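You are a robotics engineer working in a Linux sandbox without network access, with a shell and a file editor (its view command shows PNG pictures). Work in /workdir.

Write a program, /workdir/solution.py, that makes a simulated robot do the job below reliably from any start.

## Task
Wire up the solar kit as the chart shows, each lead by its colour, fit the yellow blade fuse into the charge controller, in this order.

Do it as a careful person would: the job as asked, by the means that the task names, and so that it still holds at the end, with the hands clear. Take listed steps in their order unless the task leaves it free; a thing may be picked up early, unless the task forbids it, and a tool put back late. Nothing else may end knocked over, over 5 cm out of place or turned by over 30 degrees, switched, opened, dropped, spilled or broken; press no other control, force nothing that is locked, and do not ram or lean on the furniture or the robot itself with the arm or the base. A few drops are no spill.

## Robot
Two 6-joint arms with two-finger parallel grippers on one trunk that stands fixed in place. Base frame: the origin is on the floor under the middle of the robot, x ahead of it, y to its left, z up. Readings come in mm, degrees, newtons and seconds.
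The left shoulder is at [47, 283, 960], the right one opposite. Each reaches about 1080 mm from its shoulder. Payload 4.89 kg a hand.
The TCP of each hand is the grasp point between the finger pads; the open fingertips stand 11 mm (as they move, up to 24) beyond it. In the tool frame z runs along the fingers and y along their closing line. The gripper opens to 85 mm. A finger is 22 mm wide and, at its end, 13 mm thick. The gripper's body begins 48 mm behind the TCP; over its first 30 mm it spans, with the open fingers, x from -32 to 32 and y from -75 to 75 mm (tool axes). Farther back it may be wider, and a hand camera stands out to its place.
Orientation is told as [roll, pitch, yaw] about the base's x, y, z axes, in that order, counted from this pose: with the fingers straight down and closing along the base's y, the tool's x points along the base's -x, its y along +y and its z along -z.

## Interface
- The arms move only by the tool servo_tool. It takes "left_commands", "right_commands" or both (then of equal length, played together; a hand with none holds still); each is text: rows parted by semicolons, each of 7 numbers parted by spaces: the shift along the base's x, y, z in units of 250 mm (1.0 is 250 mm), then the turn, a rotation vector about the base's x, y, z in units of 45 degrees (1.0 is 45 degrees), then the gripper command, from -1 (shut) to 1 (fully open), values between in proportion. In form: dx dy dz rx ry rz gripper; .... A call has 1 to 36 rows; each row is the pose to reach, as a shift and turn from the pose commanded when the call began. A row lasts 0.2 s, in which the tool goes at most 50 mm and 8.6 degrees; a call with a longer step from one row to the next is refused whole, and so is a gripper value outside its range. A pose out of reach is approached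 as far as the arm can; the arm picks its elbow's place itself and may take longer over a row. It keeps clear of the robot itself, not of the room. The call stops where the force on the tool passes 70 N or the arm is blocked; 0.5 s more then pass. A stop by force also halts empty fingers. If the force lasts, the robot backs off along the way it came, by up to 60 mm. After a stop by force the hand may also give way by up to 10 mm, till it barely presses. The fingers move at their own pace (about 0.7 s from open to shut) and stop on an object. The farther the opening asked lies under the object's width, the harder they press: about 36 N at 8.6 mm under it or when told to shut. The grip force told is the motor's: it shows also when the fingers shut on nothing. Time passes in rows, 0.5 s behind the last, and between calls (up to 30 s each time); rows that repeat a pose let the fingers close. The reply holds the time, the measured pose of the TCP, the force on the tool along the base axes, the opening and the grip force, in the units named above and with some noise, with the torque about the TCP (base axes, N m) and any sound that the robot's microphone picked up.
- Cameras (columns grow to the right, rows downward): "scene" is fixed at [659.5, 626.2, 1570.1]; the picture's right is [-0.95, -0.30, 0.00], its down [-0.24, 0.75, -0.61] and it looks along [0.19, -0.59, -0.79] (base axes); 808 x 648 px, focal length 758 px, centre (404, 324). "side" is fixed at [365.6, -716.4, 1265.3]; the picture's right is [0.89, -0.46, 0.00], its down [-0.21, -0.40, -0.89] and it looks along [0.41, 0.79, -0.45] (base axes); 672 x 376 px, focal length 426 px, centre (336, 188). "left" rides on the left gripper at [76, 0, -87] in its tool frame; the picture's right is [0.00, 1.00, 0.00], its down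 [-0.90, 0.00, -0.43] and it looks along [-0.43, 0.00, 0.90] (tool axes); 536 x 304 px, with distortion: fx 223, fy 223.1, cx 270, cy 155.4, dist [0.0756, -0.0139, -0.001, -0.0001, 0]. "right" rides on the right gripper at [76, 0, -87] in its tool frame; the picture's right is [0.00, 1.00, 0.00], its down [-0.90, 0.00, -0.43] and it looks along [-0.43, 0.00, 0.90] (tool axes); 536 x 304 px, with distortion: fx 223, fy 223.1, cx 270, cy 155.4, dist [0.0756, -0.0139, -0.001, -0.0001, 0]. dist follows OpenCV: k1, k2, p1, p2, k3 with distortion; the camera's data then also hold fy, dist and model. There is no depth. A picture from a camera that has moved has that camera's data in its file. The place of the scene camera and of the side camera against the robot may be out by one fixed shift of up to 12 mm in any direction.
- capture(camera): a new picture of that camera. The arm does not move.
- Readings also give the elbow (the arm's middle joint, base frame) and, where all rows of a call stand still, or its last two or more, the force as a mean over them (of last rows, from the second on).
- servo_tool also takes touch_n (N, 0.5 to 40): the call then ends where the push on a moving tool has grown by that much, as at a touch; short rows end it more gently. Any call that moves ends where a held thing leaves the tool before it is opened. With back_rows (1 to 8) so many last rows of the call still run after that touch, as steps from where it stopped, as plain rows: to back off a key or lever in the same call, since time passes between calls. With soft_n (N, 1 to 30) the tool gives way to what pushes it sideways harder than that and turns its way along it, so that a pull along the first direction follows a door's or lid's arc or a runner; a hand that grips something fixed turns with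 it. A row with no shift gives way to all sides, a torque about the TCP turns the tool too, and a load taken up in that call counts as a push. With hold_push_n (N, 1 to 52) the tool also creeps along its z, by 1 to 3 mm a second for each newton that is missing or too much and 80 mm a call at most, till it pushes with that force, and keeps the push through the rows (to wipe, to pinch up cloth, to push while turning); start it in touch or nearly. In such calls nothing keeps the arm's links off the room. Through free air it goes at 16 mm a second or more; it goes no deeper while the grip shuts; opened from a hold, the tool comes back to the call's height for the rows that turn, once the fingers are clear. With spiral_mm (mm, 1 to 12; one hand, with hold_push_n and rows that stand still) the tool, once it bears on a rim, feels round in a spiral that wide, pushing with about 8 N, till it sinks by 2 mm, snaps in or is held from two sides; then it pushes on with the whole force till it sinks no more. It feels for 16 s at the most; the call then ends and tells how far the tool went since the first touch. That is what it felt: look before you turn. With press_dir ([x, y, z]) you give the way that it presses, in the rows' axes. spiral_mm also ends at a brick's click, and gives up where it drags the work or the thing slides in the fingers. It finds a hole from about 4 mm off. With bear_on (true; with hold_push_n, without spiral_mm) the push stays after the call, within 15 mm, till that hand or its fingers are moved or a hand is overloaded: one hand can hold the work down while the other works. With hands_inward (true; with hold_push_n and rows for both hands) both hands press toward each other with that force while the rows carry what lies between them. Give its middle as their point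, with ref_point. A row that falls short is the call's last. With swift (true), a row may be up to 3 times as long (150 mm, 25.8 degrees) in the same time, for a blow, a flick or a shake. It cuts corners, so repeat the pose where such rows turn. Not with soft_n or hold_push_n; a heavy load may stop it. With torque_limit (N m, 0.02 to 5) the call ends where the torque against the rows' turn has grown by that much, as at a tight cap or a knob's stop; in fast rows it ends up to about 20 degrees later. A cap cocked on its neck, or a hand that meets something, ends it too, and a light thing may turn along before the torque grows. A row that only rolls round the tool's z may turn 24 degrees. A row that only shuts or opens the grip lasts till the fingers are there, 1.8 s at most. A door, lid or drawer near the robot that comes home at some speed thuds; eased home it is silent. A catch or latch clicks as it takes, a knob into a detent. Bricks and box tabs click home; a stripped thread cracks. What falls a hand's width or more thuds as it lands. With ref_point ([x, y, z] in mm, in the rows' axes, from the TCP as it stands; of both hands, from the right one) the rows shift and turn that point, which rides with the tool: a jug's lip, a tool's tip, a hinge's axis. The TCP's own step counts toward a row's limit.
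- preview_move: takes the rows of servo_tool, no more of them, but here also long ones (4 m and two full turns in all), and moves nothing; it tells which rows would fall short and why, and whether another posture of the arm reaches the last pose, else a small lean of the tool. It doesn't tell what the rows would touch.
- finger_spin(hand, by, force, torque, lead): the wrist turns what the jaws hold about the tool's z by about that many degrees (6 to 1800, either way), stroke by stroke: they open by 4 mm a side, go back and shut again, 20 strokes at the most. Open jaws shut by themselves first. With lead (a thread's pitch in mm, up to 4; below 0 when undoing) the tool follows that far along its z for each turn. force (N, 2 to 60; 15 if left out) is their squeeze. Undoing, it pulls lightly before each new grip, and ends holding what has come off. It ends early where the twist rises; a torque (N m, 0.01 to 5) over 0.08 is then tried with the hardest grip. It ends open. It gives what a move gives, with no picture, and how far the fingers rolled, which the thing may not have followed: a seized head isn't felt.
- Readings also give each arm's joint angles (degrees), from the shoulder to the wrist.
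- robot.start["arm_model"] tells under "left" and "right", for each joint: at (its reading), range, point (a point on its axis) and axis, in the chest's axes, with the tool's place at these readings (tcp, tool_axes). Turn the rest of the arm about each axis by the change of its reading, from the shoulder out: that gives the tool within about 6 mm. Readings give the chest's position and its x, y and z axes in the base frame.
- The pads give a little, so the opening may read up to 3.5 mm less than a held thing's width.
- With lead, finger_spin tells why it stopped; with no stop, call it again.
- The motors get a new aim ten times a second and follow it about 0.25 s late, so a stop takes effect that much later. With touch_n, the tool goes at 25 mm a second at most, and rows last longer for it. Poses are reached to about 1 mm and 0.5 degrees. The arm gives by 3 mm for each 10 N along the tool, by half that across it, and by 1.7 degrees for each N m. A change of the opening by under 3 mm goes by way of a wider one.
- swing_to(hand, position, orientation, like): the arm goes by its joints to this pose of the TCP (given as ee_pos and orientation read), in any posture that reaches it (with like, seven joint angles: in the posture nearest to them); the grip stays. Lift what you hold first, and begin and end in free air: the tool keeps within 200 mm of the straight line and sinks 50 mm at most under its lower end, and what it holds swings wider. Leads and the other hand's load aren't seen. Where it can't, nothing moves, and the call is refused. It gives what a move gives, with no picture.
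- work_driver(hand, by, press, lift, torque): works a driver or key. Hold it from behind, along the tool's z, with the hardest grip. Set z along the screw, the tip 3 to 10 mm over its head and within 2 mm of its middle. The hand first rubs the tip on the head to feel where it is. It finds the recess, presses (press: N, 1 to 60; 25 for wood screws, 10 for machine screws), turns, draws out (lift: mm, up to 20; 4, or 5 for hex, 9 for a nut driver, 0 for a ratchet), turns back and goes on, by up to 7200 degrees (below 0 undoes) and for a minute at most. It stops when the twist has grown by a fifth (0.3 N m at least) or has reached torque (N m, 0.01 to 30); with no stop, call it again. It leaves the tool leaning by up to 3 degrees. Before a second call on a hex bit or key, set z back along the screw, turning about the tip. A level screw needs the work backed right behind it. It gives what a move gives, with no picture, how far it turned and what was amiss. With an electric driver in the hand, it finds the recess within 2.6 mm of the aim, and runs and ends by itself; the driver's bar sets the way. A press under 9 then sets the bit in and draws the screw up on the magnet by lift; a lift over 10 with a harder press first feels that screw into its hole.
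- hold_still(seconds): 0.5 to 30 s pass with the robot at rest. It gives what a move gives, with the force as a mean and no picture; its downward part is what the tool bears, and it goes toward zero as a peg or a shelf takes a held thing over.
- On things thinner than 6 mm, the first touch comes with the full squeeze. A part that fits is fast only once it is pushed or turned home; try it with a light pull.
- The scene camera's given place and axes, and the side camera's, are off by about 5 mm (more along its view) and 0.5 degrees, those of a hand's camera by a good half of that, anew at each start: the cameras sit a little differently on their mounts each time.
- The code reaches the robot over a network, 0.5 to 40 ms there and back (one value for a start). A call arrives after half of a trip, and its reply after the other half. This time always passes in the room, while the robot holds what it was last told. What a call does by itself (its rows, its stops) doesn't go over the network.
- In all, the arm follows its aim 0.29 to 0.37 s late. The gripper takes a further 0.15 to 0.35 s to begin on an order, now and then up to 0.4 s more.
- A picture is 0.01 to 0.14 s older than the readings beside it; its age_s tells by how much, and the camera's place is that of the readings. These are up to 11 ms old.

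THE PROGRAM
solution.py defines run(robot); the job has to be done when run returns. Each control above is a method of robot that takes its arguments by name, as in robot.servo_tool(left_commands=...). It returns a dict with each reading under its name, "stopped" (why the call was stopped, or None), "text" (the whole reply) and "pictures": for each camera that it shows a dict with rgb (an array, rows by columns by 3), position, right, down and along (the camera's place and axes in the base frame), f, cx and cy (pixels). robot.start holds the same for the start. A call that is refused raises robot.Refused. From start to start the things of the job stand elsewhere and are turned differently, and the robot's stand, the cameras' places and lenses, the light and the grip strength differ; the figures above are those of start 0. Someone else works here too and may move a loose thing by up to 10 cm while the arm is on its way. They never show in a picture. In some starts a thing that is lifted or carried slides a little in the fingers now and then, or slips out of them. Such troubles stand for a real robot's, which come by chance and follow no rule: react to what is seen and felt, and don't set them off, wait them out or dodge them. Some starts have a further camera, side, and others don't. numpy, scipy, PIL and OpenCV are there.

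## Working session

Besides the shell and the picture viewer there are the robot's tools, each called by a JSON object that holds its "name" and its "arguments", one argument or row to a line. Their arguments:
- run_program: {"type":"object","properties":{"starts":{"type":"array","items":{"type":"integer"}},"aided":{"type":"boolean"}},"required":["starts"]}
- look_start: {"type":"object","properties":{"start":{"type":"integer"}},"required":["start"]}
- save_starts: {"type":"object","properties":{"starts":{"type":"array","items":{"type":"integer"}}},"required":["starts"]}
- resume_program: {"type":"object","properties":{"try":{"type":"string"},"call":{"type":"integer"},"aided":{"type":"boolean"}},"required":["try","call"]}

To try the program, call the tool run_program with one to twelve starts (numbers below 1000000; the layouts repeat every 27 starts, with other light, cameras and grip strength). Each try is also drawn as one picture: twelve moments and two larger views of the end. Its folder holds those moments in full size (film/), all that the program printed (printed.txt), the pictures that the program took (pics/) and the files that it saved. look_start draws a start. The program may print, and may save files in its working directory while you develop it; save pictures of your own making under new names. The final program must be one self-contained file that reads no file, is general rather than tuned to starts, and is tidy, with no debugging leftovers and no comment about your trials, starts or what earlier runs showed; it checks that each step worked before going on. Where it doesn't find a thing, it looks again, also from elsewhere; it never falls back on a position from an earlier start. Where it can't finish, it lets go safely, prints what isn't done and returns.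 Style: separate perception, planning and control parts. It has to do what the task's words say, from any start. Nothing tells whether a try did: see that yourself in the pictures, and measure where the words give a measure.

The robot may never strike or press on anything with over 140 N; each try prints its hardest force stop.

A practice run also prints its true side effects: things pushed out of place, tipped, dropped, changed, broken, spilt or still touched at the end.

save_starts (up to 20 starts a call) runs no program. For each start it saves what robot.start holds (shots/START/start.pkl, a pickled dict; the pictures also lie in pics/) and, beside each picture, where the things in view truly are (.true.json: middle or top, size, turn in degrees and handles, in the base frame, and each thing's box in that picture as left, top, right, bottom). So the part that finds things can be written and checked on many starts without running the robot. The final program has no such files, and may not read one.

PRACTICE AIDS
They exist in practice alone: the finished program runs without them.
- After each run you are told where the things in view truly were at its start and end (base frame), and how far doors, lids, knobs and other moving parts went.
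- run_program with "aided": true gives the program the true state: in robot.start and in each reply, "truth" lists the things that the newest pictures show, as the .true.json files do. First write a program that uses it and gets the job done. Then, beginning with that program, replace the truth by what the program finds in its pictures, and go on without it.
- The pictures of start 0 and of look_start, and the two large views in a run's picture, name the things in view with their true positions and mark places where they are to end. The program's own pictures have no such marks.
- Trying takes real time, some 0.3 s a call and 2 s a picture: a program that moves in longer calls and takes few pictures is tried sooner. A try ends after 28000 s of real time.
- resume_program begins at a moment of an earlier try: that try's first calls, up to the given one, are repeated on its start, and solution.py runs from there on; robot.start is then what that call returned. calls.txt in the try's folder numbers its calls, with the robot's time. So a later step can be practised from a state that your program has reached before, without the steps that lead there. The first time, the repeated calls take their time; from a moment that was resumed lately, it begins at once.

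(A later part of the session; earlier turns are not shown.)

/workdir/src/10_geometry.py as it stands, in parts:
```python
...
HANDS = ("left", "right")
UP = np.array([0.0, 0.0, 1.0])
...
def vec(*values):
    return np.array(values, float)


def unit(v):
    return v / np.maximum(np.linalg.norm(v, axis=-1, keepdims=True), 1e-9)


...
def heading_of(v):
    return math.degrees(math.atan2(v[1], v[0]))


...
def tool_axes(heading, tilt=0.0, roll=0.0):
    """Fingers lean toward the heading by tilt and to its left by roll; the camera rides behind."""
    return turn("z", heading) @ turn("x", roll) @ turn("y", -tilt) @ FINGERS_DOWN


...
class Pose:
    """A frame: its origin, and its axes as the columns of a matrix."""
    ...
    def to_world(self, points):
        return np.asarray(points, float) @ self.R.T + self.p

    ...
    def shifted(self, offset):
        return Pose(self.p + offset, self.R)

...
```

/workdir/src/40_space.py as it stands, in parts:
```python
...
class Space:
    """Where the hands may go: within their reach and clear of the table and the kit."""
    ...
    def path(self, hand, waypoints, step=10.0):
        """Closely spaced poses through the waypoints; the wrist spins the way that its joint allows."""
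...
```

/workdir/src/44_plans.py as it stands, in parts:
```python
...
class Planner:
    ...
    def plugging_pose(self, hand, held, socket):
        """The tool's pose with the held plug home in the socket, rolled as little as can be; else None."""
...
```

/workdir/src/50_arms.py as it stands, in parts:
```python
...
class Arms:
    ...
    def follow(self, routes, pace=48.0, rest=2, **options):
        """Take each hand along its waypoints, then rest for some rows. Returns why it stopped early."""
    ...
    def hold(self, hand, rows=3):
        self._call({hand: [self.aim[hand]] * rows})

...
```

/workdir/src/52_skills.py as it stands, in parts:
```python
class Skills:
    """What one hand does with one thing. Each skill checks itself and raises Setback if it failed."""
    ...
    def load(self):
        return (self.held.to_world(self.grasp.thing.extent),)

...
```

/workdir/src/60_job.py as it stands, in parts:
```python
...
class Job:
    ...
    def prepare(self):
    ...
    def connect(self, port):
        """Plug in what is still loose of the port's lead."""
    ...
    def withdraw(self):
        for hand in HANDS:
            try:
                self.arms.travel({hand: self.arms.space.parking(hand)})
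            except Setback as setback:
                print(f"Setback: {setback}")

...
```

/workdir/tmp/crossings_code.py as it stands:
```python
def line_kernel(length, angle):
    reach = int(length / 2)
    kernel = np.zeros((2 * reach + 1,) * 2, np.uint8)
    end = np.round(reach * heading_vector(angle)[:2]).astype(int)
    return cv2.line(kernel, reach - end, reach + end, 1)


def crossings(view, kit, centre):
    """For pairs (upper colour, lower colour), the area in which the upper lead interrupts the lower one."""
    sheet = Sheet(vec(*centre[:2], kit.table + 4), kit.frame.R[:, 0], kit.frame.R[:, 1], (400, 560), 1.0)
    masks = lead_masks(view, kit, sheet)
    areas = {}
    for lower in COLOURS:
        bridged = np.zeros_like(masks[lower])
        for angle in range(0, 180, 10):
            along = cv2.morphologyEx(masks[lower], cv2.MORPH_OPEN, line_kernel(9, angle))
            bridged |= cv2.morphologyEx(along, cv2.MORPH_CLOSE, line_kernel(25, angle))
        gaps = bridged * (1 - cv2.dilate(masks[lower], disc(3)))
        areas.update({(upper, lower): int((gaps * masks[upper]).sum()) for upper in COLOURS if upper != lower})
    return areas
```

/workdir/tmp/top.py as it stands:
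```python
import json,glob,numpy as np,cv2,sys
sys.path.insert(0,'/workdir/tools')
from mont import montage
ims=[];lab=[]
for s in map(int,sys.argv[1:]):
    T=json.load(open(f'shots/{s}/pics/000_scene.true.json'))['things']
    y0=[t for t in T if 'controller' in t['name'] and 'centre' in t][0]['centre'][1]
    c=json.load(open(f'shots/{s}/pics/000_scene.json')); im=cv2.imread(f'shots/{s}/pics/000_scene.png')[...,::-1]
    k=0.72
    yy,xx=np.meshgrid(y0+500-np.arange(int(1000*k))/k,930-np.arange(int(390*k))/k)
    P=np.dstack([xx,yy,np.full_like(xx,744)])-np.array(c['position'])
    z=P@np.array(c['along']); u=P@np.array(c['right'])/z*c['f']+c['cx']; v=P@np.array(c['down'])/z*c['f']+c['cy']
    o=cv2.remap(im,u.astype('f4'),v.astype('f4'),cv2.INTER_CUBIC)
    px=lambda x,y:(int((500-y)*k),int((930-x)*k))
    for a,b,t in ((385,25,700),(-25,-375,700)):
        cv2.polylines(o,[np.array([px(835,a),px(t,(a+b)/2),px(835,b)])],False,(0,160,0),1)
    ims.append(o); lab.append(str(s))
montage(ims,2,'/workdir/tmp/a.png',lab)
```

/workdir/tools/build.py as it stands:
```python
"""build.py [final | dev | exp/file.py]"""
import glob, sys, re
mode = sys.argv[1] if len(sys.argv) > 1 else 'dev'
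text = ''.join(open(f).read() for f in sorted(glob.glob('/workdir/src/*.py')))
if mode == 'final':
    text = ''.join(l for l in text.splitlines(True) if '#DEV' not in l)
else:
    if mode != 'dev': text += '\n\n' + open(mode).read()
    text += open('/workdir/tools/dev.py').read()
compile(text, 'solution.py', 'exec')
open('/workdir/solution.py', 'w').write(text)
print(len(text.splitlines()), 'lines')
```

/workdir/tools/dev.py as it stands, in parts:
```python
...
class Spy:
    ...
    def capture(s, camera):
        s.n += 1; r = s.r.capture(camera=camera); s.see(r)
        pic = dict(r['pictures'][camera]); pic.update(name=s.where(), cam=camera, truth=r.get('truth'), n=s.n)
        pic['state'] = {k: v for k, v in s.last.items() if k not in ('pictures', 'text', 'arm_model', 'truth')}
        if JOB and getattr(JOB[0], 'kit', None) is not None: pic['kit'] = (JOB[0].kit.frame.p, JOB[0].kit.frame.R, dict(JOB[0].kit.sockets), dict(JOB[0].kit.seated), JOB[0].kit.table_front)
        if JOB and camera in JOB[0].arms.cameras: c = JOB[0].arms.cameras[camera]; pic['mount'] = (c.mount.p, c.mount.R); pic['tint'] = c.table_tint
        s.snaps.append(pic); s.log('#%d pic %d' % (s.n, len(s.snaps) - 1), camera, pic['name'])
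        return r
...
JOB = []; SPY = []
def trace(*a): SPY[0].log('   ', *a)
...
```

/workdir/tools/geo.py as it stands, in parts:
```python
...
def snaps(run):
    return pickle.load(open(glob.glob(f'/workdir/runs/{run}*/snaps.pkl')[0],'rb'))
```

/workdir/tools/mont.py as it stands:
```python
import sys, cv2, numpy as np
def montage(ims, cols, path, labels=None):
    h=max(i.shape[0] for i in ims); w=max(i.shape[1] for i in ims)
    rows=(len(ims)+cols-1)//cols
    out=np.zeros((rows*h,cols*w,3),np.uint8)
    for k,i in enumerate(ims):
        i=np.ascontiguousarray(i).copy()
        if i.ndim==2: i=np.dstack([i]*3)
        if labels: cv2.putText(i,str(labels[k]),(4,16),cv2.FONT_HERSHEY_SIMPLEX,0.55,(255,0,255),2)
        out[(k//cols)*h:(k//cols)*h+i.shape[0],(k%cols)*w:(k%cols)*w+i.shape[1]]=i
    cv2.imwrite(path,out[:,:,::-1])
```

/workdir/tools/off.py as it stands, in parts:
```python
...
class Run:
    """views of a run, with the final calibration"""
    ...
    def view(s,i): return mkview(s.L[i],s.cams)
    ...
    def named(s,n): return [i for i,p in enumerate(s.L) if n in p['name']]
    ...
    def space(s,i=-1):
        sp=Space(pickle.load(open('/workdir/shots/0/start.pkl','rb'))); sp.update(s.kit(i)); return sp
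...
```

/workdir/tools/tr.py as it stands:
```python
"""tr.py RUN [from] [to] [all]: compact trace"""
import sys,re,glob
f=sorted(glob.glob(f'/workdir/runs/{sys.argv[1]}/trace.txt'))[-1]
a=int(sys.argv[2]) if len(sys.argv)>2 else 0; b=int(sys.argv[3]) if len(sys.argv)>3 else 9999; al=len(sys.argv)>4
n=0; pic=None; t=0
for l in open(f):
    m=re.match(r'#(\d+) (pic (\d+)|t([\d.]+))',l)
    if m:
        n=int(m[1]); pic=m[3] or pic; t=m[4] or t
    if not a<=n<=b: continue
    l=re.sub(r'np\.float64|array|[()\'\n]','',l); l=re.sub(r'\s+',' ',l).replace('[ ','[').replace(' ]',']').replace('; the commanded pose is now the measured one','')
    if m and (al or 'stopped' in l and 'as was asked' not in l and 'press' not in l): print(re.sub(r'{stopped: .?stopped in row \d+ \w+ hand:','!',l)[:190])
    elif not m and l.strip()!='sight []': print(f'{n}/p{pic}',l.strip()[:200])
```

```bash
cd /workdir && grep -n "^#14[0-9] \|^#15[0-4] " runs/014_start1/trace.txt | cut -c1-420; python3 - <<'E'
exec(open('/workdir/tools/off.py').read())
st=pickle.load(open('/workdir/shots/0/start.pkl','rb')); sp=Space(st)
for h in HANDS:
    a=sp.arms[h]; print(h,a.base,a.offset,a.hand,a.link,a.longest)
for k,v in st['arm_model']['left'].items(): print(k,np.array(v).tolist() if k!='' else v)
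E
```

```text
187:#140 t324.3 _carry_out>pinch>grip L [654.5, -94.6, 768.4] [0, -25, 92] F [0.3, 0.1, 0.1] o 14.0 g32 
188:#141 t326.0 _carry_out>lift>move L [655.5, -120.6, 821.8] [0, -25, 92] F [0.7, -0.3, 0.2] o 14.0 g33 
189:#142 t331.8 _carry_out>plug_in L [671.5, -119.1, 949.3] [0, -25, 92] F [-0.5, 0.5, -0.6] o 14.0 g33 {'left hand out of reach, approached as far as the arm can': 'row 6 (row 6: joint 3 at its end (1 is at the shoulder); short by 7.0 mm and 0.0 degrees)'}
190:#143 pic 46 scene _carry_out>plug_in>shot
192:#144 t333.2 _carry_out>plug_in L [671.4, -117.9, 959.7] [-1, -25, 92] F [0.2, 0.1, -0.8] o 14.0 g33 {'left hand out of reach, approached as far as the arm can': 'row 2 (row 2: joint 3 at its end (1 is at the shoulder); short by 20.0 mm and 0.0 degrees)'}
193:#145 pic 47 scene _carry_out>plug_in>shot
195:#146 t334.2 _carry_out>plug_in L [671.9, -116.9, 963.8] [-1, -25, 92] F [0.1, 0.5, -0.5] o 14.0 g33 {'left hand out of reach, approached as far as the arm can': 'row 1 (row 1: joint 3 at its end (1 is at the shoulder); short by 6.0 mm and 0.0 degrees)'}
196:#147 pic 48 scene _carry_out>plug_in>shot
198:#148 pic 49 right _carry_out>plug_in
199:#149 t336.4 _carry_out>plug_in L [674.3, -107.2, 990.7] [-1, -24, 90] F [-0.1, 0.2, -0.4] o 14.0 g33 {'left hand out of reach, approached as far as the arm can': 'row 3 (row 3: joint 3 at its end (1 is at the shoulder); short by 30.0 mm and 2.0 degrees)'}
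200:#150 pic 50 scene _carry_out>plug_in>shot
202:#151 t342.1 _carry_out>plug_in L [694.9, -44.7, 1094.1] [-1, -24, 83] F [-0.3, 0.5, 0.3] o 14.0 g33 {'left hand out of reach, approached as far as the arm can': 'row 6 (row 6: joint 3 at its end (1 is at the shoulder); short by 19.0 mm and 1.0 degrees)'}
203:#152 pic 51 scene _carry_out>plug_in>shot
205:#153 t357.6 _carry_out>plug_in L [779.9, 270.1, 1153.3] [0, -25, 70] F [-0.1, 0.2, 0.0] o 14.0 g33 
206:#154 pic 52 scene _carry_out>plug_in>shot
left [ 60.3 419.9 960. ] -133.95989 242.13001589175545 99.94525034930244 797.0246174097225
right [  59.9 -420.1  960. ] 134.02573 242.01018497023068 100.0300504687143 796.8976100438449
at [5.23, 5.74, 0.0, 93.79, 99.55, 89.98, 5.22]
range [[-170.0, 170.0], [-95.0, 112.0], [0.0, 0.0], [2.0, 164.0], [-66.0, 273.0], [-170.0, 170.0], [-175.0, 175.0]]
point [[60.0, 420.0, 0.0], [47.4, 282.6, 0.0], [47.4, 282.6, 0.0], [101.7, 409.2, 422.9], [486.7, 373.9, 358.0], [475.1, 247.5, 358.0], [574.7, 238.3, 258.0]]
axis [[0.0, 0.0, -1.0], [0.0911, 0.9958, 0.0], [0.0, 0.0, 0.0], [0.0911, 0.9958, 0.0], [-0.0911, -0.9958, 0.0], [0.9958, -0.0911, 0.0003], [-0.0003, 0.0003, 1.0]]
slides [False, False, False, False, False, False, False]
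tcp [574.7, 238.3, 115.9]
tool_axes [[-1.0, 0.0002, -0.0003], [0.0002, 1.0, -0.0003], [0.0003, -0.0003, -1.0]]
```

View /workdir/runs/014_start1/film.png

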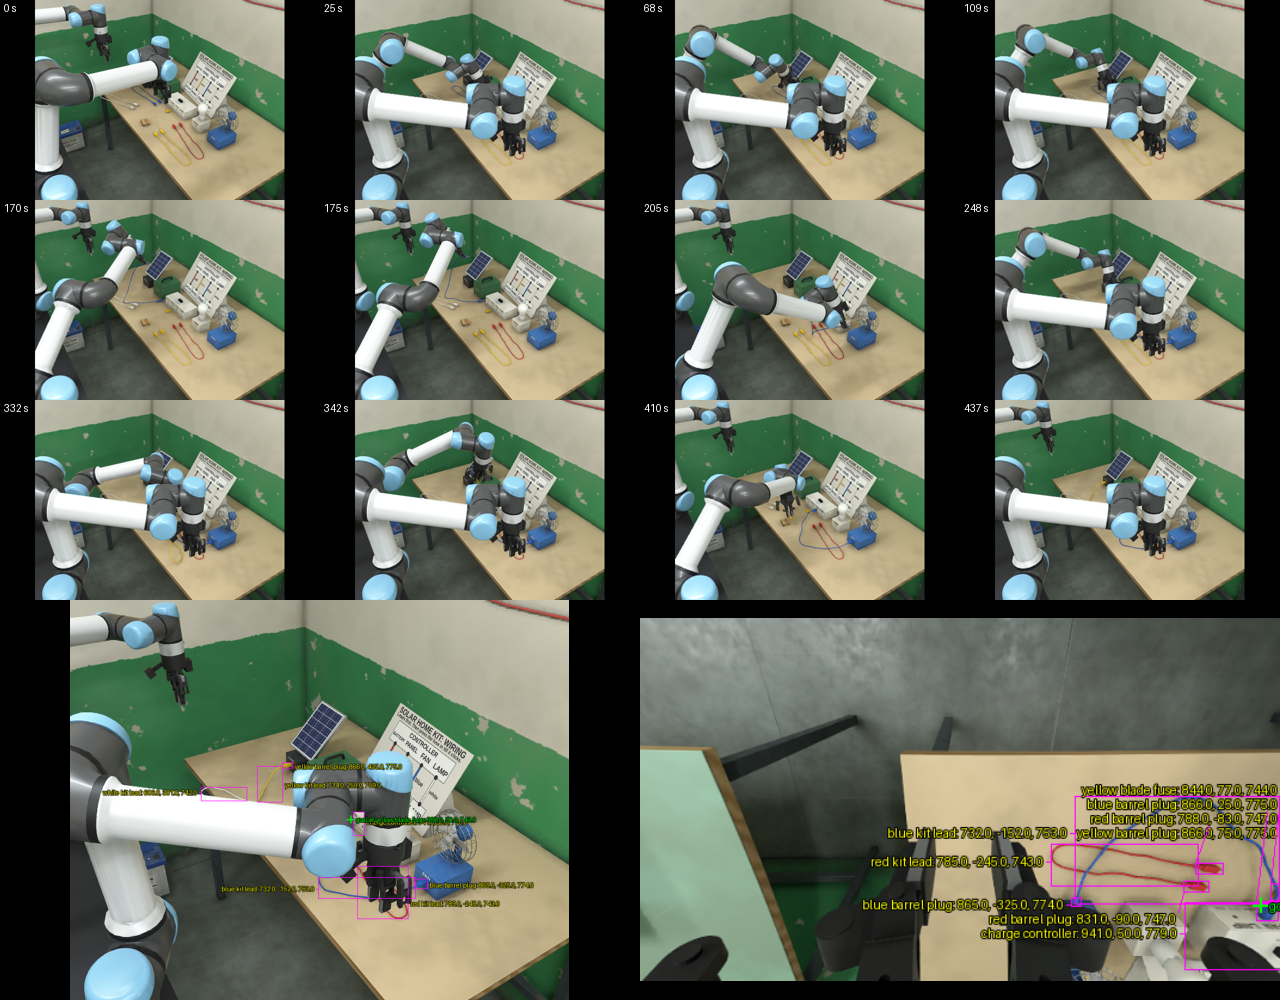

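```bash
cd /workdir && cat > exp/hoist1.py <<'E'
def shot(robot, tag, colour):
    robot.capture(camera='scene'); T = SPY[0].snaps[-1]['truth'] or []
    arms = JOB[0].arms
    trace(tag, [np.array(t['centre']) for t in T if colour + ' barrel' in t['name']], [np.array(t['centre']) for t in T if colour + ' kit' in t['name']])

def plug_in(self, socket):
    arms, hand, inward = self.arms, self.grasp.hand, self.kit.frame.R[:, 0]
    colour = self.grasp.thing.colour
    home = self.planner.plugging_pose(hand, self.held, socket)
    if colour not in self.kit.seated.values():
        end = home.shifted(45 * UP - 45 * inward)
        other = [s for s in self.kit.sockets if s[1] == socket[1] and s != socket][0]
        side = np.sign(self.kit.sockets[other][1] - self.kit.sockets[socket][1])
        land = self.kit.sockets[socket] * vec(0, 1, 0) + vec(730, side * 440, 740)
        now = arms.aim[hand]
        H = 620
        base = arms.space.arms[hand].base
        def forward(p, tilt=85): return Pose(p, tool_axes(heading_of(p - base), tilt))
        up = forward(vec(730, now.p[1], 740 + H))
        way = arms.space.path(hand, [now, forward(now.p + 0.5 * (up.p - now.p), 65), up])
        for share in (0.6, 0.85, 1.0):
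            k = int(share * (len(way) - 1)); k0 = int({0.6: 0, 0.85: 0.6, 1.0: 0.85}[share] * (len(way) - 1))
            r = arms.follow({hand: way[k0 + 1:k + 1]}, pace=32.0, touch_n=6.0)
            shot(arms.robot, 'up %.2f %s' % (share, r), colour)
        top = forward(land + H * UP)
        r = arms.follow({hand: [top]}, pace=32.0, touch_n=6.0)
        shot(arms.robot, 'top %s land %s' % (r, land), colour)
        arms.hold(hand, 10)
        shot(arms.robot, 'top later', colour)
        flat = (end.p - land) * vec(1, 1, 0)
        def at(a):
            radius = np.interp(a, (0, 10, 90), (H, 510, np.linalg.norm(flat)))
            p = land + radius * math.sin(math.radians(a)) * unit(flat) + UP * (radius * math.cos(math.radians(a)) + (end.p[2] - 740) * (a / 90) ** 2)
            return Pose(p, tool_axes(heading_of(p - base) * min(1, (90 - a) / 40), np.interp(a, (15, 80), (85, 25))))
        for angles in ((4, 10), (20, 30), (40, 50), (60, 75)):
            r = arms.follow({hand: [at(a) for a in angles]}, pace=32.0, touch_n=6.0)
            shot(arms.robot, 'arc %s %s' % (angles, r), colour)
    _plug_in(self, socket)
    shot(arms.robot, 'seated', colour)
_plug_in = Skills.plug_in
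Skills.plug_in = plug_in

def run(robot):
    job = Job(robot)
    job.prepare()
    for port in ('fan', 'panel'):
        job.connect(port)
    job.withdraw()
E
python3 tools/build.py exp/hoist1.py
```

```text
2202 lines
```

{"name": "run_program", "arguments": {
  "starts": [1,7,11,13],
  "aided": true
}}

```text
start 1: the program ran to its end; ended at 457 s after 181 calls; force stops 0; side effects: none; picture: runs/015_start1/film.png
truly, at the start (base frame, mm): yellow kit lead middle [682.0, -243.0, 743.0]; yellow barrel plug middle [655.0, -83.0, 747.0], turned 92.0 degrees; yellow barrel plug middle [699.0, -81.0, 747.0], turned 77.0 degrees; red kit lead middle [785.0, -245.0, 743.0]; red barrel plug middle [788.0, -83.0, 747.0], turned 109.0 degrees; red barrel plug middle [831.0, -90.0, 747.0], turned 58.0 degrees; white kit lead middle [608.0, 382.0, 742.0]; white barrel plug middle [660.0, 228.0, 747.0], turned 160.0 degrees; white barrel plug middle [699.0, 248.0, 747.0], turned 169.0 degrees; blue kit lead middle [813.0, 352.0, 743.0]; blue barrel plug middle [811.0, 190.0, 747.0], turned 114.0 degrees; blue barrel plug middle [855.0, 195.0, 747.0], turned 94.0 degrees; yellow blade fuse middle [844.0, 78.0, 744.0], turned -12.0 degrees; charge controller middle [941.0, 50.0, 779.0], turned -90.0 degrees; fuse rest middle [657.0, 46.0, 748.0], turned -103.0 degrees
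truly, at the end (base frame, mm): yellow kit lead middle [734.0, 262.0, 756.0]; yellow barrel plug middle [866.0, 435.0, 775.0], turned -125.0 degrees; yellow barrel plug middle [865.0, 74.0, 774.0], turned 93.0 degrees; red kit lead middle [785.0, -245.0, 743.0]; red barrel plug middle [788.0, -83.0, 747.0], turned 109.0 degrees; red barrel plug middle [831.0, -90.0, 747.0], turned 58.0 degrees; white kit lead middle [605.0, 380.0, 742.0]; white barrel plug middle [660.0, 228.0, 747.0], turned -167.0 degrees; white barrel plug middle [695.0, 245.0, 747.0], turned 146.0 degrees; blue kit lead middle [731.0, -152.0, 758.0]; blue barrel plug middle [866.0, -325.0, 775.0], turned 106.0 degrees; blue barrel plug middle [866.0, 25.0, 775.0], turned 90.0 degrees; yellow blade fuse middle [844.0, 78.0, 744.0], turned -12.0 degrees; charge controller middle [941.0, 50.0, 779.0], turned -90.0 degrees
real 624 s, sim 457 s, 60 pics

start 7: the program ran to its end; ended at 405 s after 161 calls; force stops 0; side effects: none; picture: runs/015_start7/film.png
truly, at the start (base frame, mm): yellow kit lead middle [565.0, -379.0, 734.0]; yellow barrel plug middle [612.0, -225.0, 747.0], turned -50.0 degrees; yellow barrel plug middle [651.0, -244.0, 747.0], turned -18.0 degrees; red kit lead middle [706.0, -401.0, 743.0]; red barrel plug middle [771.0, -252.0, 747.0], turned 86.0 degrees; red barrel plug middle [809.0, -275.0, 747.0], turned 35.0 degrees; white kit lead middle [616.0, 192.0, 743.0]; white barrel plug middle [629.0, 30.0, 747.0], turned 110.0 degrees; white barrel plug middle [672.0, 40.0, 747.0], turned 97.0 degrees; blue kit lead middle [775.0, 237.0, 743.0]; blue barrel plug middle [761.0, 75.0, 747.0], turned 110.0 degrees; blue barrel plug middle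 [805.0, 77.0, 747.0], turned 89.0 degrees; yellow blade fuse middle [713.0, -68.0, 744.0], turned 85.0 degrees; charge controller middle [941.0, -100.0, 779.0], turned -90.0 degrees
truly, at the end (base frame, mm): yellow kit lead middle [750.0, 118.0, 776.0]; yellow barrel plug middle [866.0, 285.0, 775.0], turned 168.0 degrees; yellow barrel plug middle [866.0, -75.0, 775.0], turned -59.0 degrees; red kit lead middle [706.0, -401.0, 743.0]; red barrel plug middle [771.0, -252.0, 747.0], turned 72.0 degrees; red barrel plug middle [809.0, -275.0, 747.0], turned 35.0 degrees; white kit lead middle [616.0, 192.0, 743.0]; white barrel plug middle [629.0, 30.0, 747.0], turned 106.0 degrees; white barrel plug middle [672.0, 40.0, 747.0], turned 100.0 degrees; blue kit lead middle [754.0, -313.0, 775.0]; blue barrel plug middle [865.0, -475.0, 775.0], turned -150.0 degrees; blue barrel plug middle [866.0, -125.0, 775.0], turned 144.0 degrees; yellow blade fuse middle [711.0, -67.0, 744.0], turned 82.0 degrees; charge controller middle [941.0, -100.0, 779.0], turned -90.0 degrees
real 519 s, sim 405 s, 57 pics

start 11: the program ran to its end; ended at 465 s after 190 calls; force stops 0; side effects: none; picture: runs/015_start11/film.png
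truly, at the start (base frame, mm): yellow kit lead middle [610.0, -265.0, 743.0]; yellow barrel plug middle [656.0, -110.0, 747.0], turned 15.0 degrees; yellow barrel plug middle [696.0, -128.0, 747.0], turned 12.0 degrees; red kit lead middle [740.0, -215.0, 743.0]; red barrel plug middle [723.0, -51.0, 747.0], turned 105.0 degrees; red barrel plug middle [764.0, -65.0, 747.0], turned 49.0 degrees; white kit lead middle [626.0, 317.0, 743.0]; white barrel plug middle [637.0, 155.0, 747.0], turned 109.0 degrees; white barrel plug middle [680.0, 164.0, 747.0], turned 96.0 degrees; blue kit lead middle [777.0, 328.0, 743.0]; blue barrel plug middle [800.0, 168.0, 747.0], turned 123.0 degrees; blue barrel plug middle [843.0, 180.0, 747.0], turned 103.0 degrees; yellow blade fuse middle [732.0, 33.0, 744.0], turned -68.0 degrees; charge controller middle [941.0, 50.0, 779.0], turned -90.0 degrees; fuse rest middle [661.0, 41.0, 748.0], turned -95.0 degrees
truly, at the end (base frame, mm): yellow kit lead middle [735.0, 254.0, 752.0]; yellow barrel plug middle [866.0, 435.0, 775.0], turned 149.0 degrees; yellow barrel plug middle [866.0, 75.0, 775.0], turned -73.0 degrees; red kit lead middle [741.0, -215.0, 743.0]; red barrel plug middle [723.0, -50.0, 747.0], turned 113.0 degrees; red barrel plug middle [765.0, -66.0, 747.0], turned 18.0 degrees; white kit lead middle [618.0, 314.0, 743.0]; white barrel plug middle [637.0, 155.0, 747.0], turned 104.0 degrees; white barrel plug middle [677.0, 166.0, 747.0], turned -155.0 degrees; blue kit lead middle [732.0, -154.0, 759.0]; blue barrel plug middle [866.0, -325.0, 775.0], turned -41.0 degrees; blue barrel plug middle [866.0, 25.0, 775.0], turned 90.0 degrees; yellow blade fuse middle [730.0, 33.0, 744.0], turned -68.0 degrees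; charge controller middle [941.0, 50.0, 779.0], turned -90.0 degrees
real 617 s, sim 465 s, 62 pics

start 13: the program ran to its end; ended at 452 s after 188 calls; force stops 0; side effects: none; picture: runs/015_start13/film.png
truly, at the start (base frame, mm): yellow kit lead middle [591.0, -202.0, 741.0]; yellow barrel plug middle [643.0, -49.0, 747.0], turned -24.0 degrees; yellow barrel plug middle [682.0, -69.0, 747.0], turned -14.0 degrees; red kit lead middle [798.0, -206.0, 743.0]; red barrel plug middle [779.0, -45.0, 747.0], turned 117.0 degrees; red barrel plug middle [823.0, -46.0, 747.0], turned 66.0 degrees; white kit lead middle [598.0, 291.0, 742.0]; white barrel plug middle [625.0, 131.0, 747.0], turned 162.0 degrees; white barrel plug middle [667.0, 144.0, 747.0], turned 159.0 degrees; blue kit lead middle [801.0, 399.0, 743.0]; blue barrel plug middle [761.0, 258.0, 747.0], turned 56.0 degrees; blue barrel plug middle [798.0, 235.0, 747.0], turned 61.0 degrees; yellow blade fuse middle [846.0, 108.0, 744.0], turned 42.0 degrees; charge controller middle [941.0, 100.0, 779.0], turned -90.0 degrees; fuse rest middle [742.0, 97.0, 748.0], turned -109.0 degrees
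truly, at the end (base frame, mm): yellow kit lead middle [734.0, 306.0, 750.0]; yellow barrel plug middle [865.0, 485.0, 774.0], turned 10.0 degrees; yellow barrel plug middle [865.0, 125.0, 773.0], turned 3.0 degrees; red kit lead middle [798.0, -206.0, 743.0]; red barrel plug middle [779.0, -45.0, 747.0], turned 117.0 degrees; red barrel plug middle [823.0, -46.0, 747.0], turned 66.0 degrees; white kit lead middle [598.0, 291.0, 742.0]; white barrel plug middle [625.0, 131.0, 747.0], turned 162.0 degrees; white barrel plug middle [667.0, 144.0, 747.0], turned 157.0 degrees; blue kit lead middle [757.0, -103.0, 768.0]; blue barrel plug middle [866.0, -275.0, 775.0], turned 95.0 degrees; blue barrel plug middle [866.0, 75.0, 775.0], turned -76.0 degrees; yellow blade fuse middle [846.0, 108.0, 744.0], turned 42.0 degrees; charge controller middle [941.0, 100.0, 779.0], turned -90.0 degrees
Setback: the fingers shut to 19.4 mm on the yellow plug
real 597 s, sim 452 s, 61 pics
```

```bash
cd /workdir && for s in 1 7 11 13; do echo == $s; python3 tools/tr.py 015_start$s 43 | grep -v "sight\|refit\|hold truth\|push to" | sed 's/\.//g;s/None//' | cut -c1-130; done; grep -c "out of reach" runs/015*/trace.txt
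```

```text
== 1
47/p22 plan blue plug [8108 1905 747] carry, plug, 15, left, 0, 0, 15, 0, 0, 14, 15, [8041, 1905, 747], 0
62/p24 plan blue plug [8075 1892 747] fit, plug, 6, right, 0, 12, 35, 0, -2, 14, 15, 
72/p26 up 060  [[761, 224, 1112], [864, 205, 747]] [[707, 173, 886]]
74/p27 up 085  [[755, 228, 1266], [865, 204, 754]] [[742, 182, 997]]
76/p28 up 100  [[750, 226, 1359], [782, 206, 769]] [[752, 200, 1068]]
78/p29 top  land [730 1155 740] [[752, 134, 1361], [728, 148, 769]] [[729, 122, 1069]]
80/p30 top later [[752, 134, 1361], [722, 127, 768]] [[727, 114, 1069]]
82/p31 arc 4, 10  [[767, 45, 1244], [728, 104, 753]] [[746, -10, 983]]
84/p32 arc 20, 30  [[794, -116, 1172], [727, 99, 747]] [[744, -93, 917]]
86/p33 arc 40, 50  [[814, -239, 1063], [727, 98, 747]] [[739, -145, 851]]
88/p34 arc 60, 75  [[820, -319, 906], [726, 92, 747]] [[717, -172, 795]]
97/p36 seated [[866, -325, 775], [727, 90, 747]] [[733, -175, 769]]
103/p39 plan blue plug [7261 898 747] fit, plug, 0, left, 0, 0, 25, 0, -2, 14, 15, 
119/p42 seated [[866, -325, 775], [866, 25, 775]] [[733, -163, 761]]
122/p43 plan yellow plug [654 -826 747] fit, plug, 0, left, 0, 0, 25, 0, -2, 14, 15, 
132/p45 up 060  [[700, -131, 1042], [699, -81, 747]] [[617, -153, 840]]
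134/p46 up 085  [[727, -135, 1221], [706, -79, 747]] [[666, -144, 952]]
136/p47 up 100  [[748, -133, 1358], [642, -152, 768]] [[694, -128, 1064]]
138/p48 top  land [730 -47 740] [[750, -18, 1359], [646, -148, 786]] [[696, -61, 1070]]
140/p49 top later [[750, -18, 1359], [646, -148, 786]] [[696, -61, 1070]]
142/p50 arc 4, 10  [[767, 73, 1243], [646, -148, 786]] [[713, 22, 985]]
144/p51 arc 20, 30  [[796, 234, 1173], [646, -148, 786]] [[710, 75, 961]]
146/p52 arc 40, 50  [[813, 357, 1065], [649, 3, 751]] [[712, 245, 855]]
148/p53 arc 60, 75  [[819, 432, 907], [649, 3, 751]] [[695, 272, 797]]
157/p55 seated [[866, 435, 775], [650, 3, 751]] [[704, 276, 766]]
159/p56 plan yellow plug [6498 66 747] fit, plug, 0, left, 0, 0, 25, 0, -2, 14, 15, 
174/p58 spiral to [-48 -32 52] 
175/p58 rock to -120 [-349 -36 195] 
176/p58 rock to -240 [-343 -31 108] snap
179/p59 seated [[866, 435, 775], [865, 74, 774]] [[734, 262, 756]]
== 7
49/p22 plan blue plug [7619 743 7469] fit, plug, 5, right, 0, 0, 5, 0, -2, 14, 15, 
59/p24 up 060  [[762, 92, 1048], [818, 73, 747]] [[677, 93, 843]]
61/p25 up 085  [[753, 94, 1227], [831, 83, 751]] [[717, 69, 961]]
63/p26 up 100  [[745, 94, 1360], [801, 87, 763]] [[767, 83, 1062]]
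65/p27 top  land [730 -358 740] [[746, -26, 1360], [751, 21, 763]] [[747, -17, 1061]]
67/p28 top later [[746, -26, 1360], [749, 16, 763]] [[746, -19, 1061]]
69/p29 arc 4, 10  [[765, -115, 1243], [755, -4, 751]] [[769, -137, 969]]
71/p30 arc 20, 30  [[796, -274, 1174], [754, -7, 747]] [[770, -214, 909]]
73/p31 arc 40, 50  [[816, -396, 1067], [754, -34, 747]] [[764, -282, 841]]
75/p32 arc 60, 75  [[826, -473, 912], [754, -36, 747]] [[743, -307, 788]]
83/p34 seated [[865, -475, 775], [744, -39, 747]] [[742, -310, 762]]
85/p35 plan blue plug [7438 -422 7469] fit, plug, 5, right, 0, -12, 25, 0, -2, 14, 15, 
102/p38 seated [[865, -475, 775], [866, -125, 775]] [[754, -313, 775]]
104/p39 plan yellow plug [6118 -2264 7469] fit, plug, 2, left, 0, 0, 15, 0, -2, 14, 15, 
114/p41 up 060  [[674, -261, 1058], [672, -257, 747]] [[570, -210, 857]]
116/p42 up 085  [[716, -263, 1233], [690, -264, 753]] [[661, -189, 981]]
118/p43 up 100  [[746, -263, 1361], [712, -271, 764]] [[729, -253, 1063]]
120/p44 top  land [730 -1558 740] [[747, -170, 1361], [726, -197, 764]] [[734, -169, 1062]]
122/p45 top later [[747, -170, 1361], [726, -186, 764]] [[734, -163, 1063]]
124/p46 arc 4, 10  [[764, -82, 1244], [735, -167, 752]] [[766, -45, 973]]
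126/p47 arc 20, 30  [[796, 78, 1175], [733, -163, 747]] [[759, 37, 911]]
128/p48 arc 40, 50  [[817, 200, 1068], [733, -146, 747]] [[752, 99, 845]]
130/p49 arc 60, 75  [[826, 280, 911], [733, -141, 747]] [[730, 128, 790]]
139/p51 seated [[866, 285, 775], [723, -139, 747]] [[737, 129, 766]]
143/p53 plan yellow plug [724 -1391 7469] fit, plug, 0, right, 0, 0, 25, 0, -2, 14, 15, 
159/p56 seated [[866, 285, 775], [866, -75, 775]] [[750, 118, 776]]
== 11
47/p22 plan blue plug [7998 1677 7471] carry, plug, 13, left, 0, 0, 15, 0, 0, 14, 15, [7795, 1677, 7471], 0
62/p24 plan blue plug [7836 1658 7471] fit, plug, 0, right, 0, 0, 25, 0, -2, 14, 15, 
72/p26 up 060  [[757, 200, 1083], [852, 187, 747]] [[696, 151, 865]]
74/p27 up 085  [[753, 201, 1258], [857, 185, 753]] [[735, 163, 988]]
76/p28 up 100  [[747, 202, 1363], [783, 187, 769]] [[753, 180, 1069]]
78/p29 top  land [730 1144 740] [[749, 129, 1360], [733, 144, 765]] [[733, 120, 1065]]
80/p30 top later [[749, 129, 1360], [726, 125, 764]] [[730, 112, 1065]]
82/p31 arc 4, 10  [[767, 41, 1243], [732, 102, 752]] [[754, -11, 978]]
84/p32 arc 20, 30  [[795, -119, 1173], [731, 98, 747]] [[751, -94, 914]]
86/p33 arc 40, 50  [[814, -242, 1067], [731, 98, 747]] [[746, -145, 850]]
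88/p34 arc 60, 75  [[819, -323, 908], [731, 97, 747]] [[726, -170, 794]]
97/p36 seated [[866, -325, 775], [731, 97, 747]] [[741, -169, 769]]
103/p39 plan blue plug [7303 957 7471] fit, plug, 0, left, 0, 0, 25, 0, -2, 14, 15, 
119/p42 seated [[866, -325, 775], [866, 25, 775]] [[738, -171, 769]]
122/p43 plan yellow plug [6563 -1105 7471] fit, plug, 0, left, 0, 0, 25, 0, -2, 14, 15, 
132/p45 up 060  [[699, -160, 1055], [696, -128, 747]] [[596, -160, 857]]
134/p46 up 085  [[730, -162, 1230], [692, -117, 750]] [[637, -132, 972]]
136/p47 up 100  [[750, -162, 1360], [710, -106, 763]] [[717, -123, 1064]]
138/p48 top  land [730 -58 740] [[753, -20, 1358], [715, -93, 764]] [[727, -43, 1062]]
140/p49 top later [[753, -20, 1358], [715, -93, 764]] [[727, -43, 1062]]
142/p50 arc 4, 10  [[769, 69, 1244], [715, -93, 764]] [[743, 47, 985]]
144/p51 arc 20, 30  [[797, 230, 1173], [715, -93, 764]] [[741, 109, 945]]
146/p52 arc 40, 50  [[817, 352, 1066], [715, -93, 764]] [[743, 150, 903]]
148/p53 arc 60, 75  [[821, 431, 909], [756, -33, 747]] [[742, 240, 789]]
157/p55 seated [[866, 435, 775], [763, -33, 750]] [[745, 233, 748]]
161/p57 plan yellow plug [7635 -331 7471] slide, lead, 26, left, 0, 0, 0, 0, 0, 14, 00, [8063, 1286, 7421], -94
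165/p57 touch short -02
172/p58 plan yellow plug [8015 553 7471] fit, plug, 0, left, 0, 0, 25, 0, -2, 14, 15, 
188/p61 seated [[866, 435, 775], [866, 75, 775]] [[735, 254, 752]]
== 13
47/p22 plan blue plug [7614 2575 7471] carry, plug, 14, left, 0, 0, 15, 0, 0, 14, 15, [7296, 2324, 7471], -21
62/p24 plan blue plug [7316 230 7471] fit, plug, 13, right, 0, 0, 5, 10, -2, 14, 15, 
72/p26 up 060  [[741, 250, 1057], [810, 233, 748]] [[680, 225, 846]]
74/p27 up 085  [[745, 251, 1238], [826, 246, 747]] [[727, 212, 966]]
76/p28 up 100  [[747, 251, 1359], [802, 243, 763]] [[774, 235, 1062]]
78/p29 top  land [730 1644 740] [[750, 181, 1361], [762, 203, 763]] [[759, 177, 1062]]
80/p30 top later [[750, 181, 1361], [759, 195, 763]] [[758, 173, 1062]]
82/p31 arc 4, 10  [[768, 92, 1244], [767, 177, 747]] [[788, 61, 967]]
84/p32 arc 20, 30  [[800, -68, 1173], [766, 176, 747]] [[786, -27, 910]]
86/p33 arc 40, 50  [[821, -191, 1066], [769, 167, 747]] [[780, -85, 843]]
88/p34 arc 60, 75  [[830, -272, 910], [773, 154, 748]] [[759, -121, 782]]
97/p36 seated [[866, -275, 775], [767, 151, 747]] [[759, -122, 756]]
99/p37 plan blue plug [7676 1476 7471] fit, plug, 3, left, 0, -12, 25, 0, -2, 14, 15, 
115/p40 seated [[866, -275, 775], [866, 75, 775]] [[757, -114, 766]]
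118/p41 plan yellow plug [6429 -499 7471] fit, plug, 0, left, 0, 0, 25, 0, -2, 14, 15, 
128/p43 up 060  [[692, -96, 1060], [700, -77, 747]] [[584, -66, 860]]
130/p44 up 085  [[728, -98, 1241], [710, -75, 753]] [[648, -50, 988]]
132/p45 up 100  [[751, -98, 1359], [729, -77, 764]] [[734, -75, 1064]]
134/p46 top  land [730 445 740] [[752, 32, 1360], [721, 1, 764]] [[730, 32, 1063]]
136/p47 top later [[752, 32, 1360], [723, 22, 764]] [[731, 42, 1063]]
138/p48 arc 4, 10  [[769, 123, 1243], [729, 43, 752]] [[753, 164, 973]]
140/p49 arc 20, 30  [[798, 284, 1173], [729, 44, 751]] [[755, 243, 917]]
142/p50 arc 40, 50  [[816, 406, 1065], [731, 44, 751]] [[748, 289, 853]]
144/p51 arc 60, 75  [[822, 483, 909], [733, 43, 751]] [[728, 313, 796]]
153/p53 seated [[865, 485, 774], [735, 43, 753]] [[739, 315, 769]]
158/p55 plan yellow plug [7364 426 7471] fit, plug, 0, left, 0, 0, 25, 0, -2, 14, 15, 
166/p56 SETBACK the fingers shut to 194 mm on the yellow plug
168/p57 plan yellow plug [7429 425 7471] fit, plug, 6, left, 0, 0, 25, 0, -2, 14, 46, 
182/p59 rock to -120 [-314 02 174] 
183/p59 rock to -240 [-332 06 104] snap
186/p60 seated [[865, 485, 774], [865, 125, 773]] [[734, 306, 750]]
runs/015_start1/trace.txt:0
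runs/015_start11/trace.txt:0
runs/015_start13/trace.txt:0
runs/015_start7/trace.txt:0
```

```bash
cd /workdir && python3 - <<'E'
import pickle,cv2,sys
sys.path.insert(0,'tools')
from mont import montage
ims=[];lab=[]
for s,I in ((13,(29,36,37,53,55,56)),(1,(48,55,56)),(7,(34,35,38))):
    L=pickle.load(open(f'runs/015_start{s}/snaps.pkl','rb'))
    for i in I:
        im=L[i]['rgb']
        im=cv2.resize(im,(536,430),interpolation=cv2.INTER_AREA)[60:364] if L[i]['cam']=='scene' else im[::-1,::-1]
        ims.append(im.copy()); lab.append(f'{s}/{i}')
montage(ims,3,'tmp/a.png',lab)
E
```

```text
(no output)
```

View /workdir/tmp/a.png

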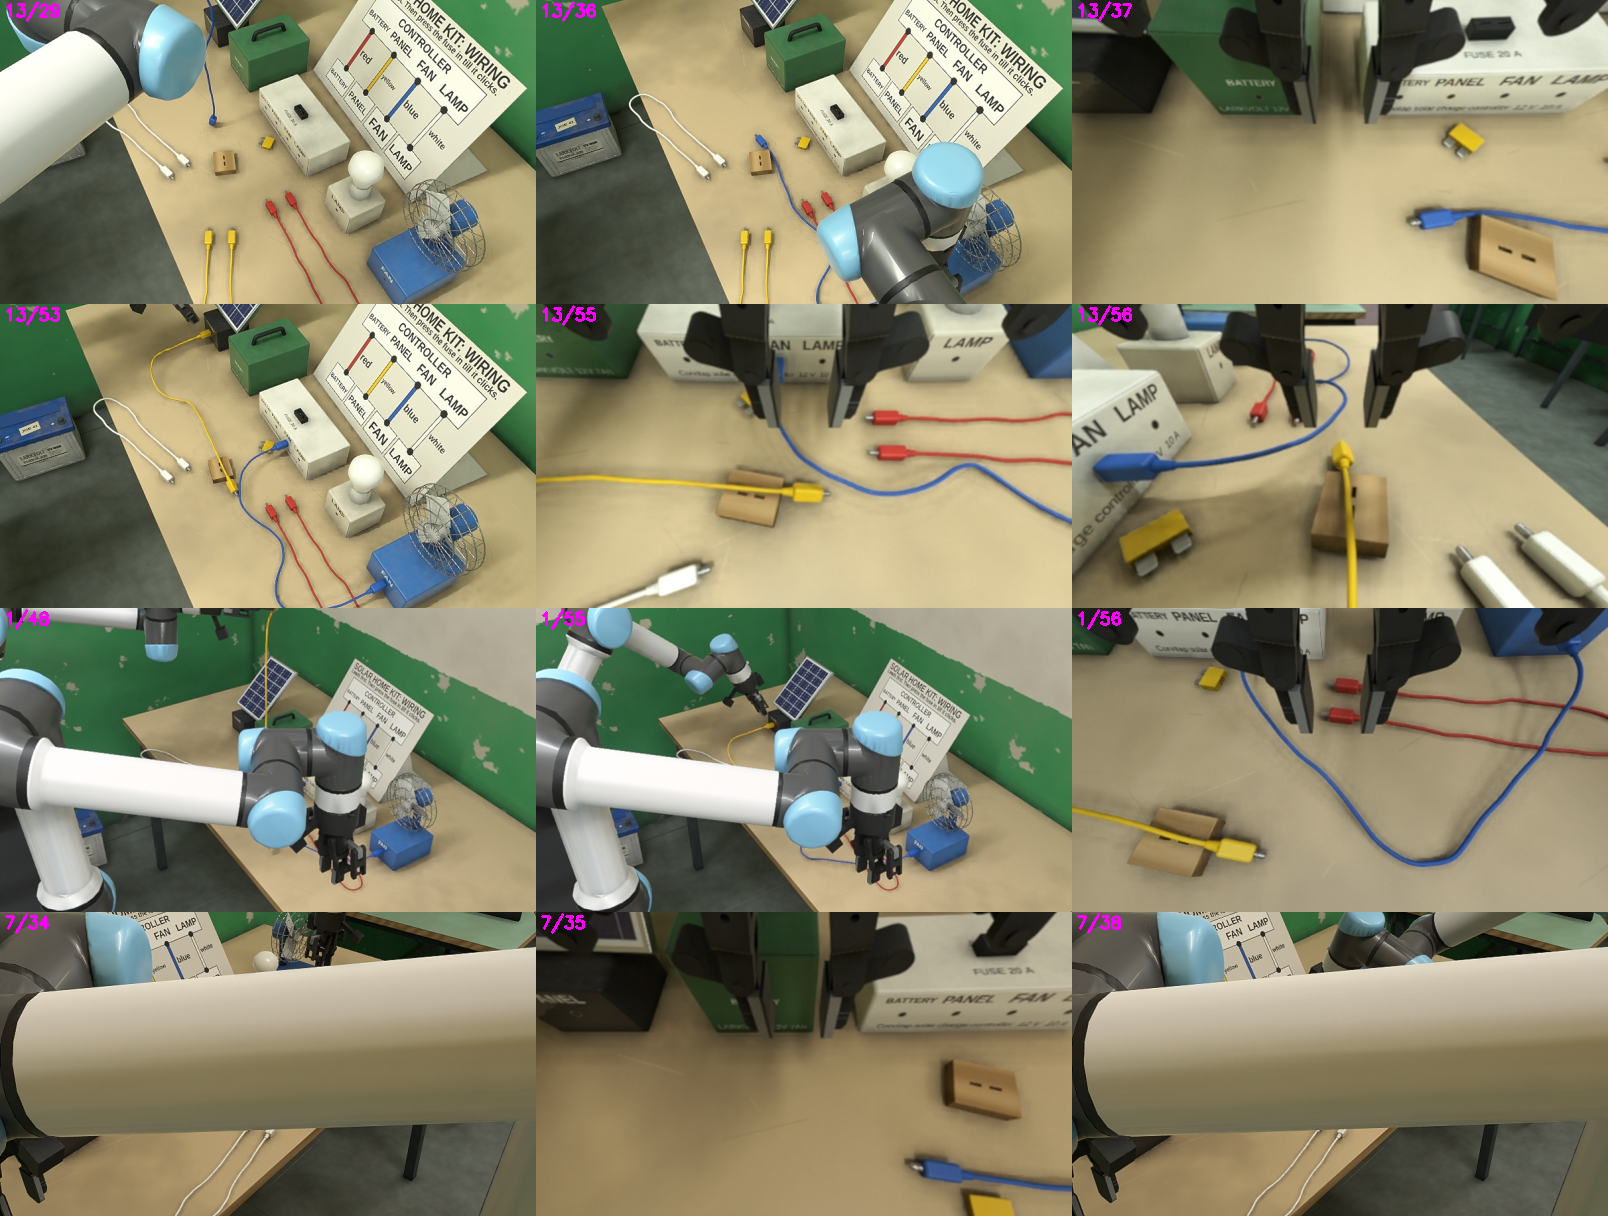

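```bash
cd /workdir && python3 tmp/top.py 4 17 19 20 21 3 16 8 0 12
```

```text
(no output)
```

View /workdir/tmp/a.png

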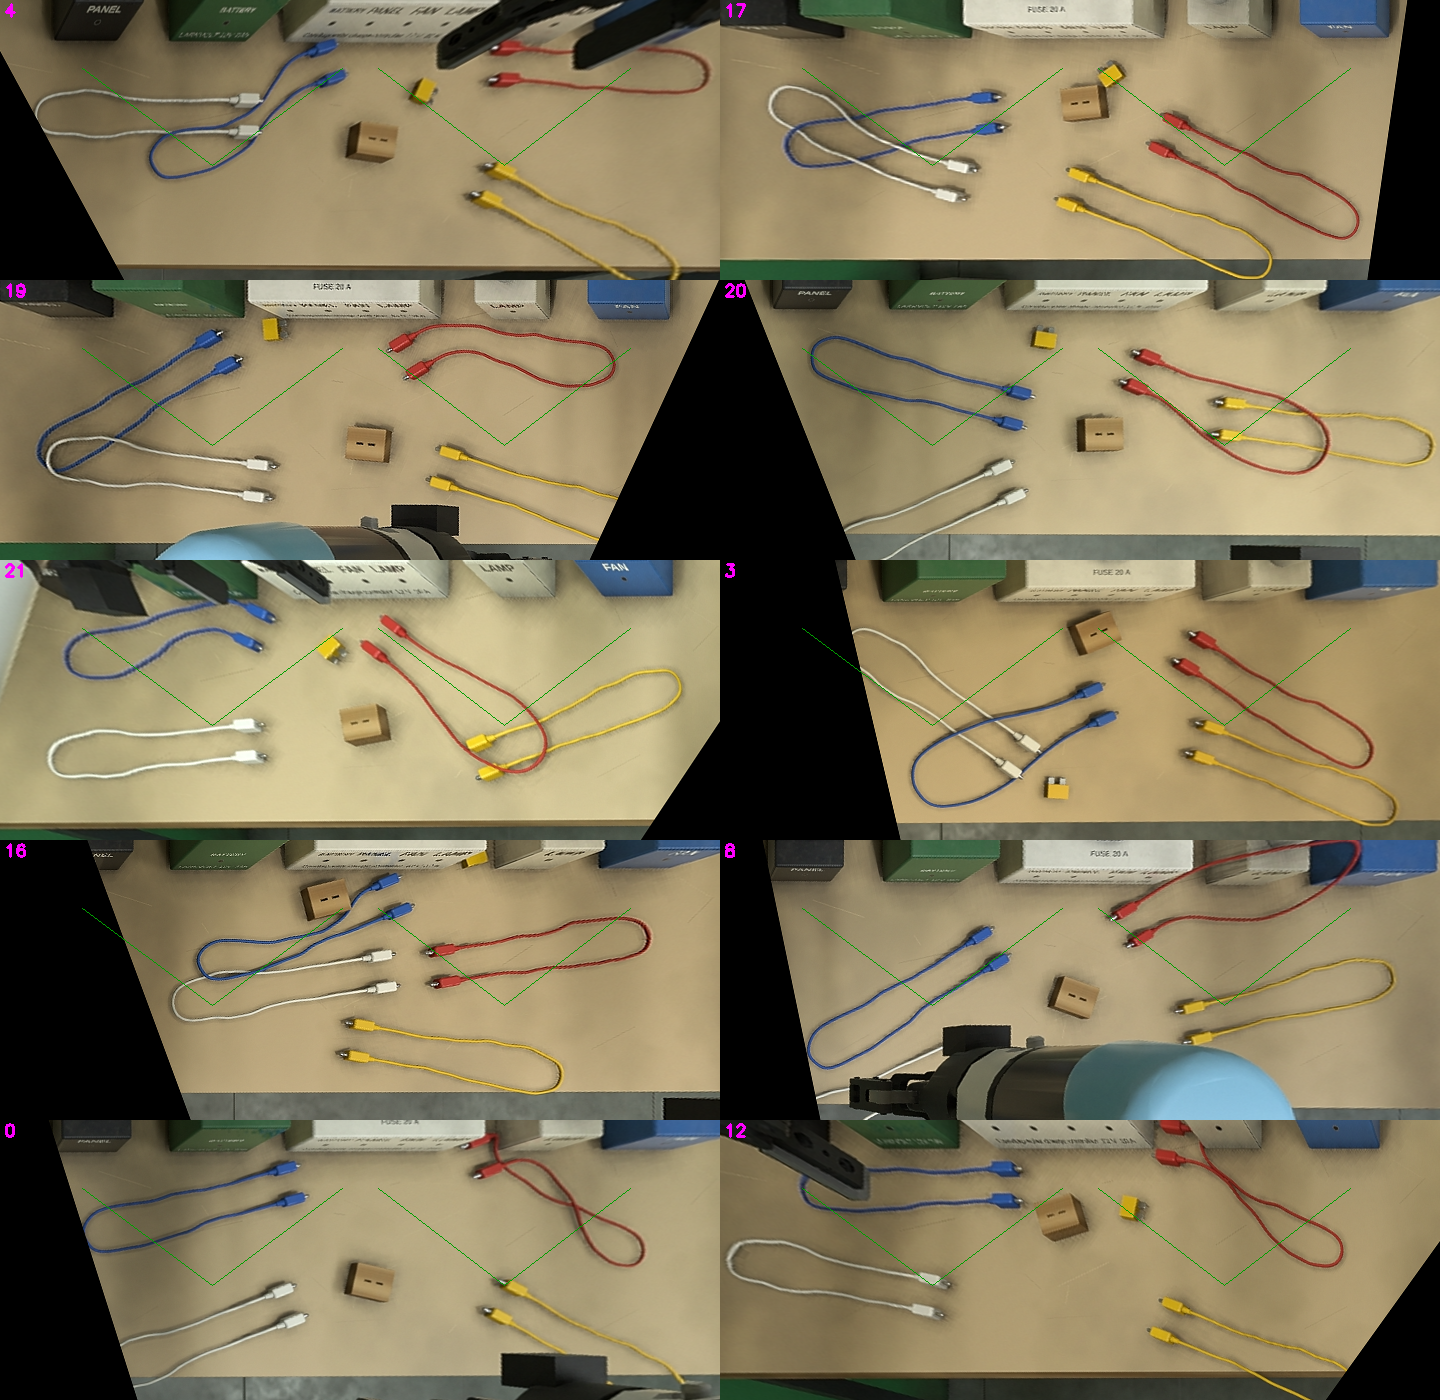

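```bash
cd /workdir
cat > tmp/cr.py <<'E'
exec(open('/workdir/tools/off.py').read())
exec(open('/workdir/tmp/crossings_code.py').read())
import os
seen=set()
for d in sorted(glob.glob('/workdir/runs/01[0-5]*'),reverse=True):
    n=os.path.basename(d)
    try: R=Run(n)
    except Exception as e: continue
    I=R.named('take_stock')
    if not I or (R.start) in seen: continue
    seen.add(R.start)
    kit=R.kit(I[-1]+1) if I[-1]+1<len(R.L) else None
    if kit is None: continue
    kit.seated={}
    out=Counter()
    for i,y in zip(I,(280,-280)):
        for k,v in crossings(R.view(i),kit,kit.frame.to_world((-150,y,0))).items(): out[k]+=v
    print(n,'L%d'%(R.start%27),{k[0][0]+'>'+k[1][0]:v for k,v in out.items() if v>3})
E
python3 tmp/cr.py
```

```text
015_start7 L7 {}
015_start13 L13 {}
015_start11 L11 {}
015_start1 L1 {}
013_start75 L21 {'y>r': 18, 'r>y': 54}
013_start73 L19 {'w>b': 18, 'b>w': 8}
013_start71 L17 {'w>b': 44, 'b>w': 37}
013_start70 L16 {'b>w': 41}
013_start58 L4 {'w>b': 8}
013_start57 L3 {'w>b': 7, 'b>w': 66}
013_start54 L0 {}
012_start25 L25 {'y>r': 64, 'r>y': 5, 'y>w': 4}
012_start20 L20 {'r>y': 8}
012_start2 L2 {}
012_start17 L17 {'w>b': 30, 'b>w': 38}
012_start16 L16 {'b>w': 37}
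012_start12 L12 {}
012_start0 L0 {}
011_start15 L15 {}
```

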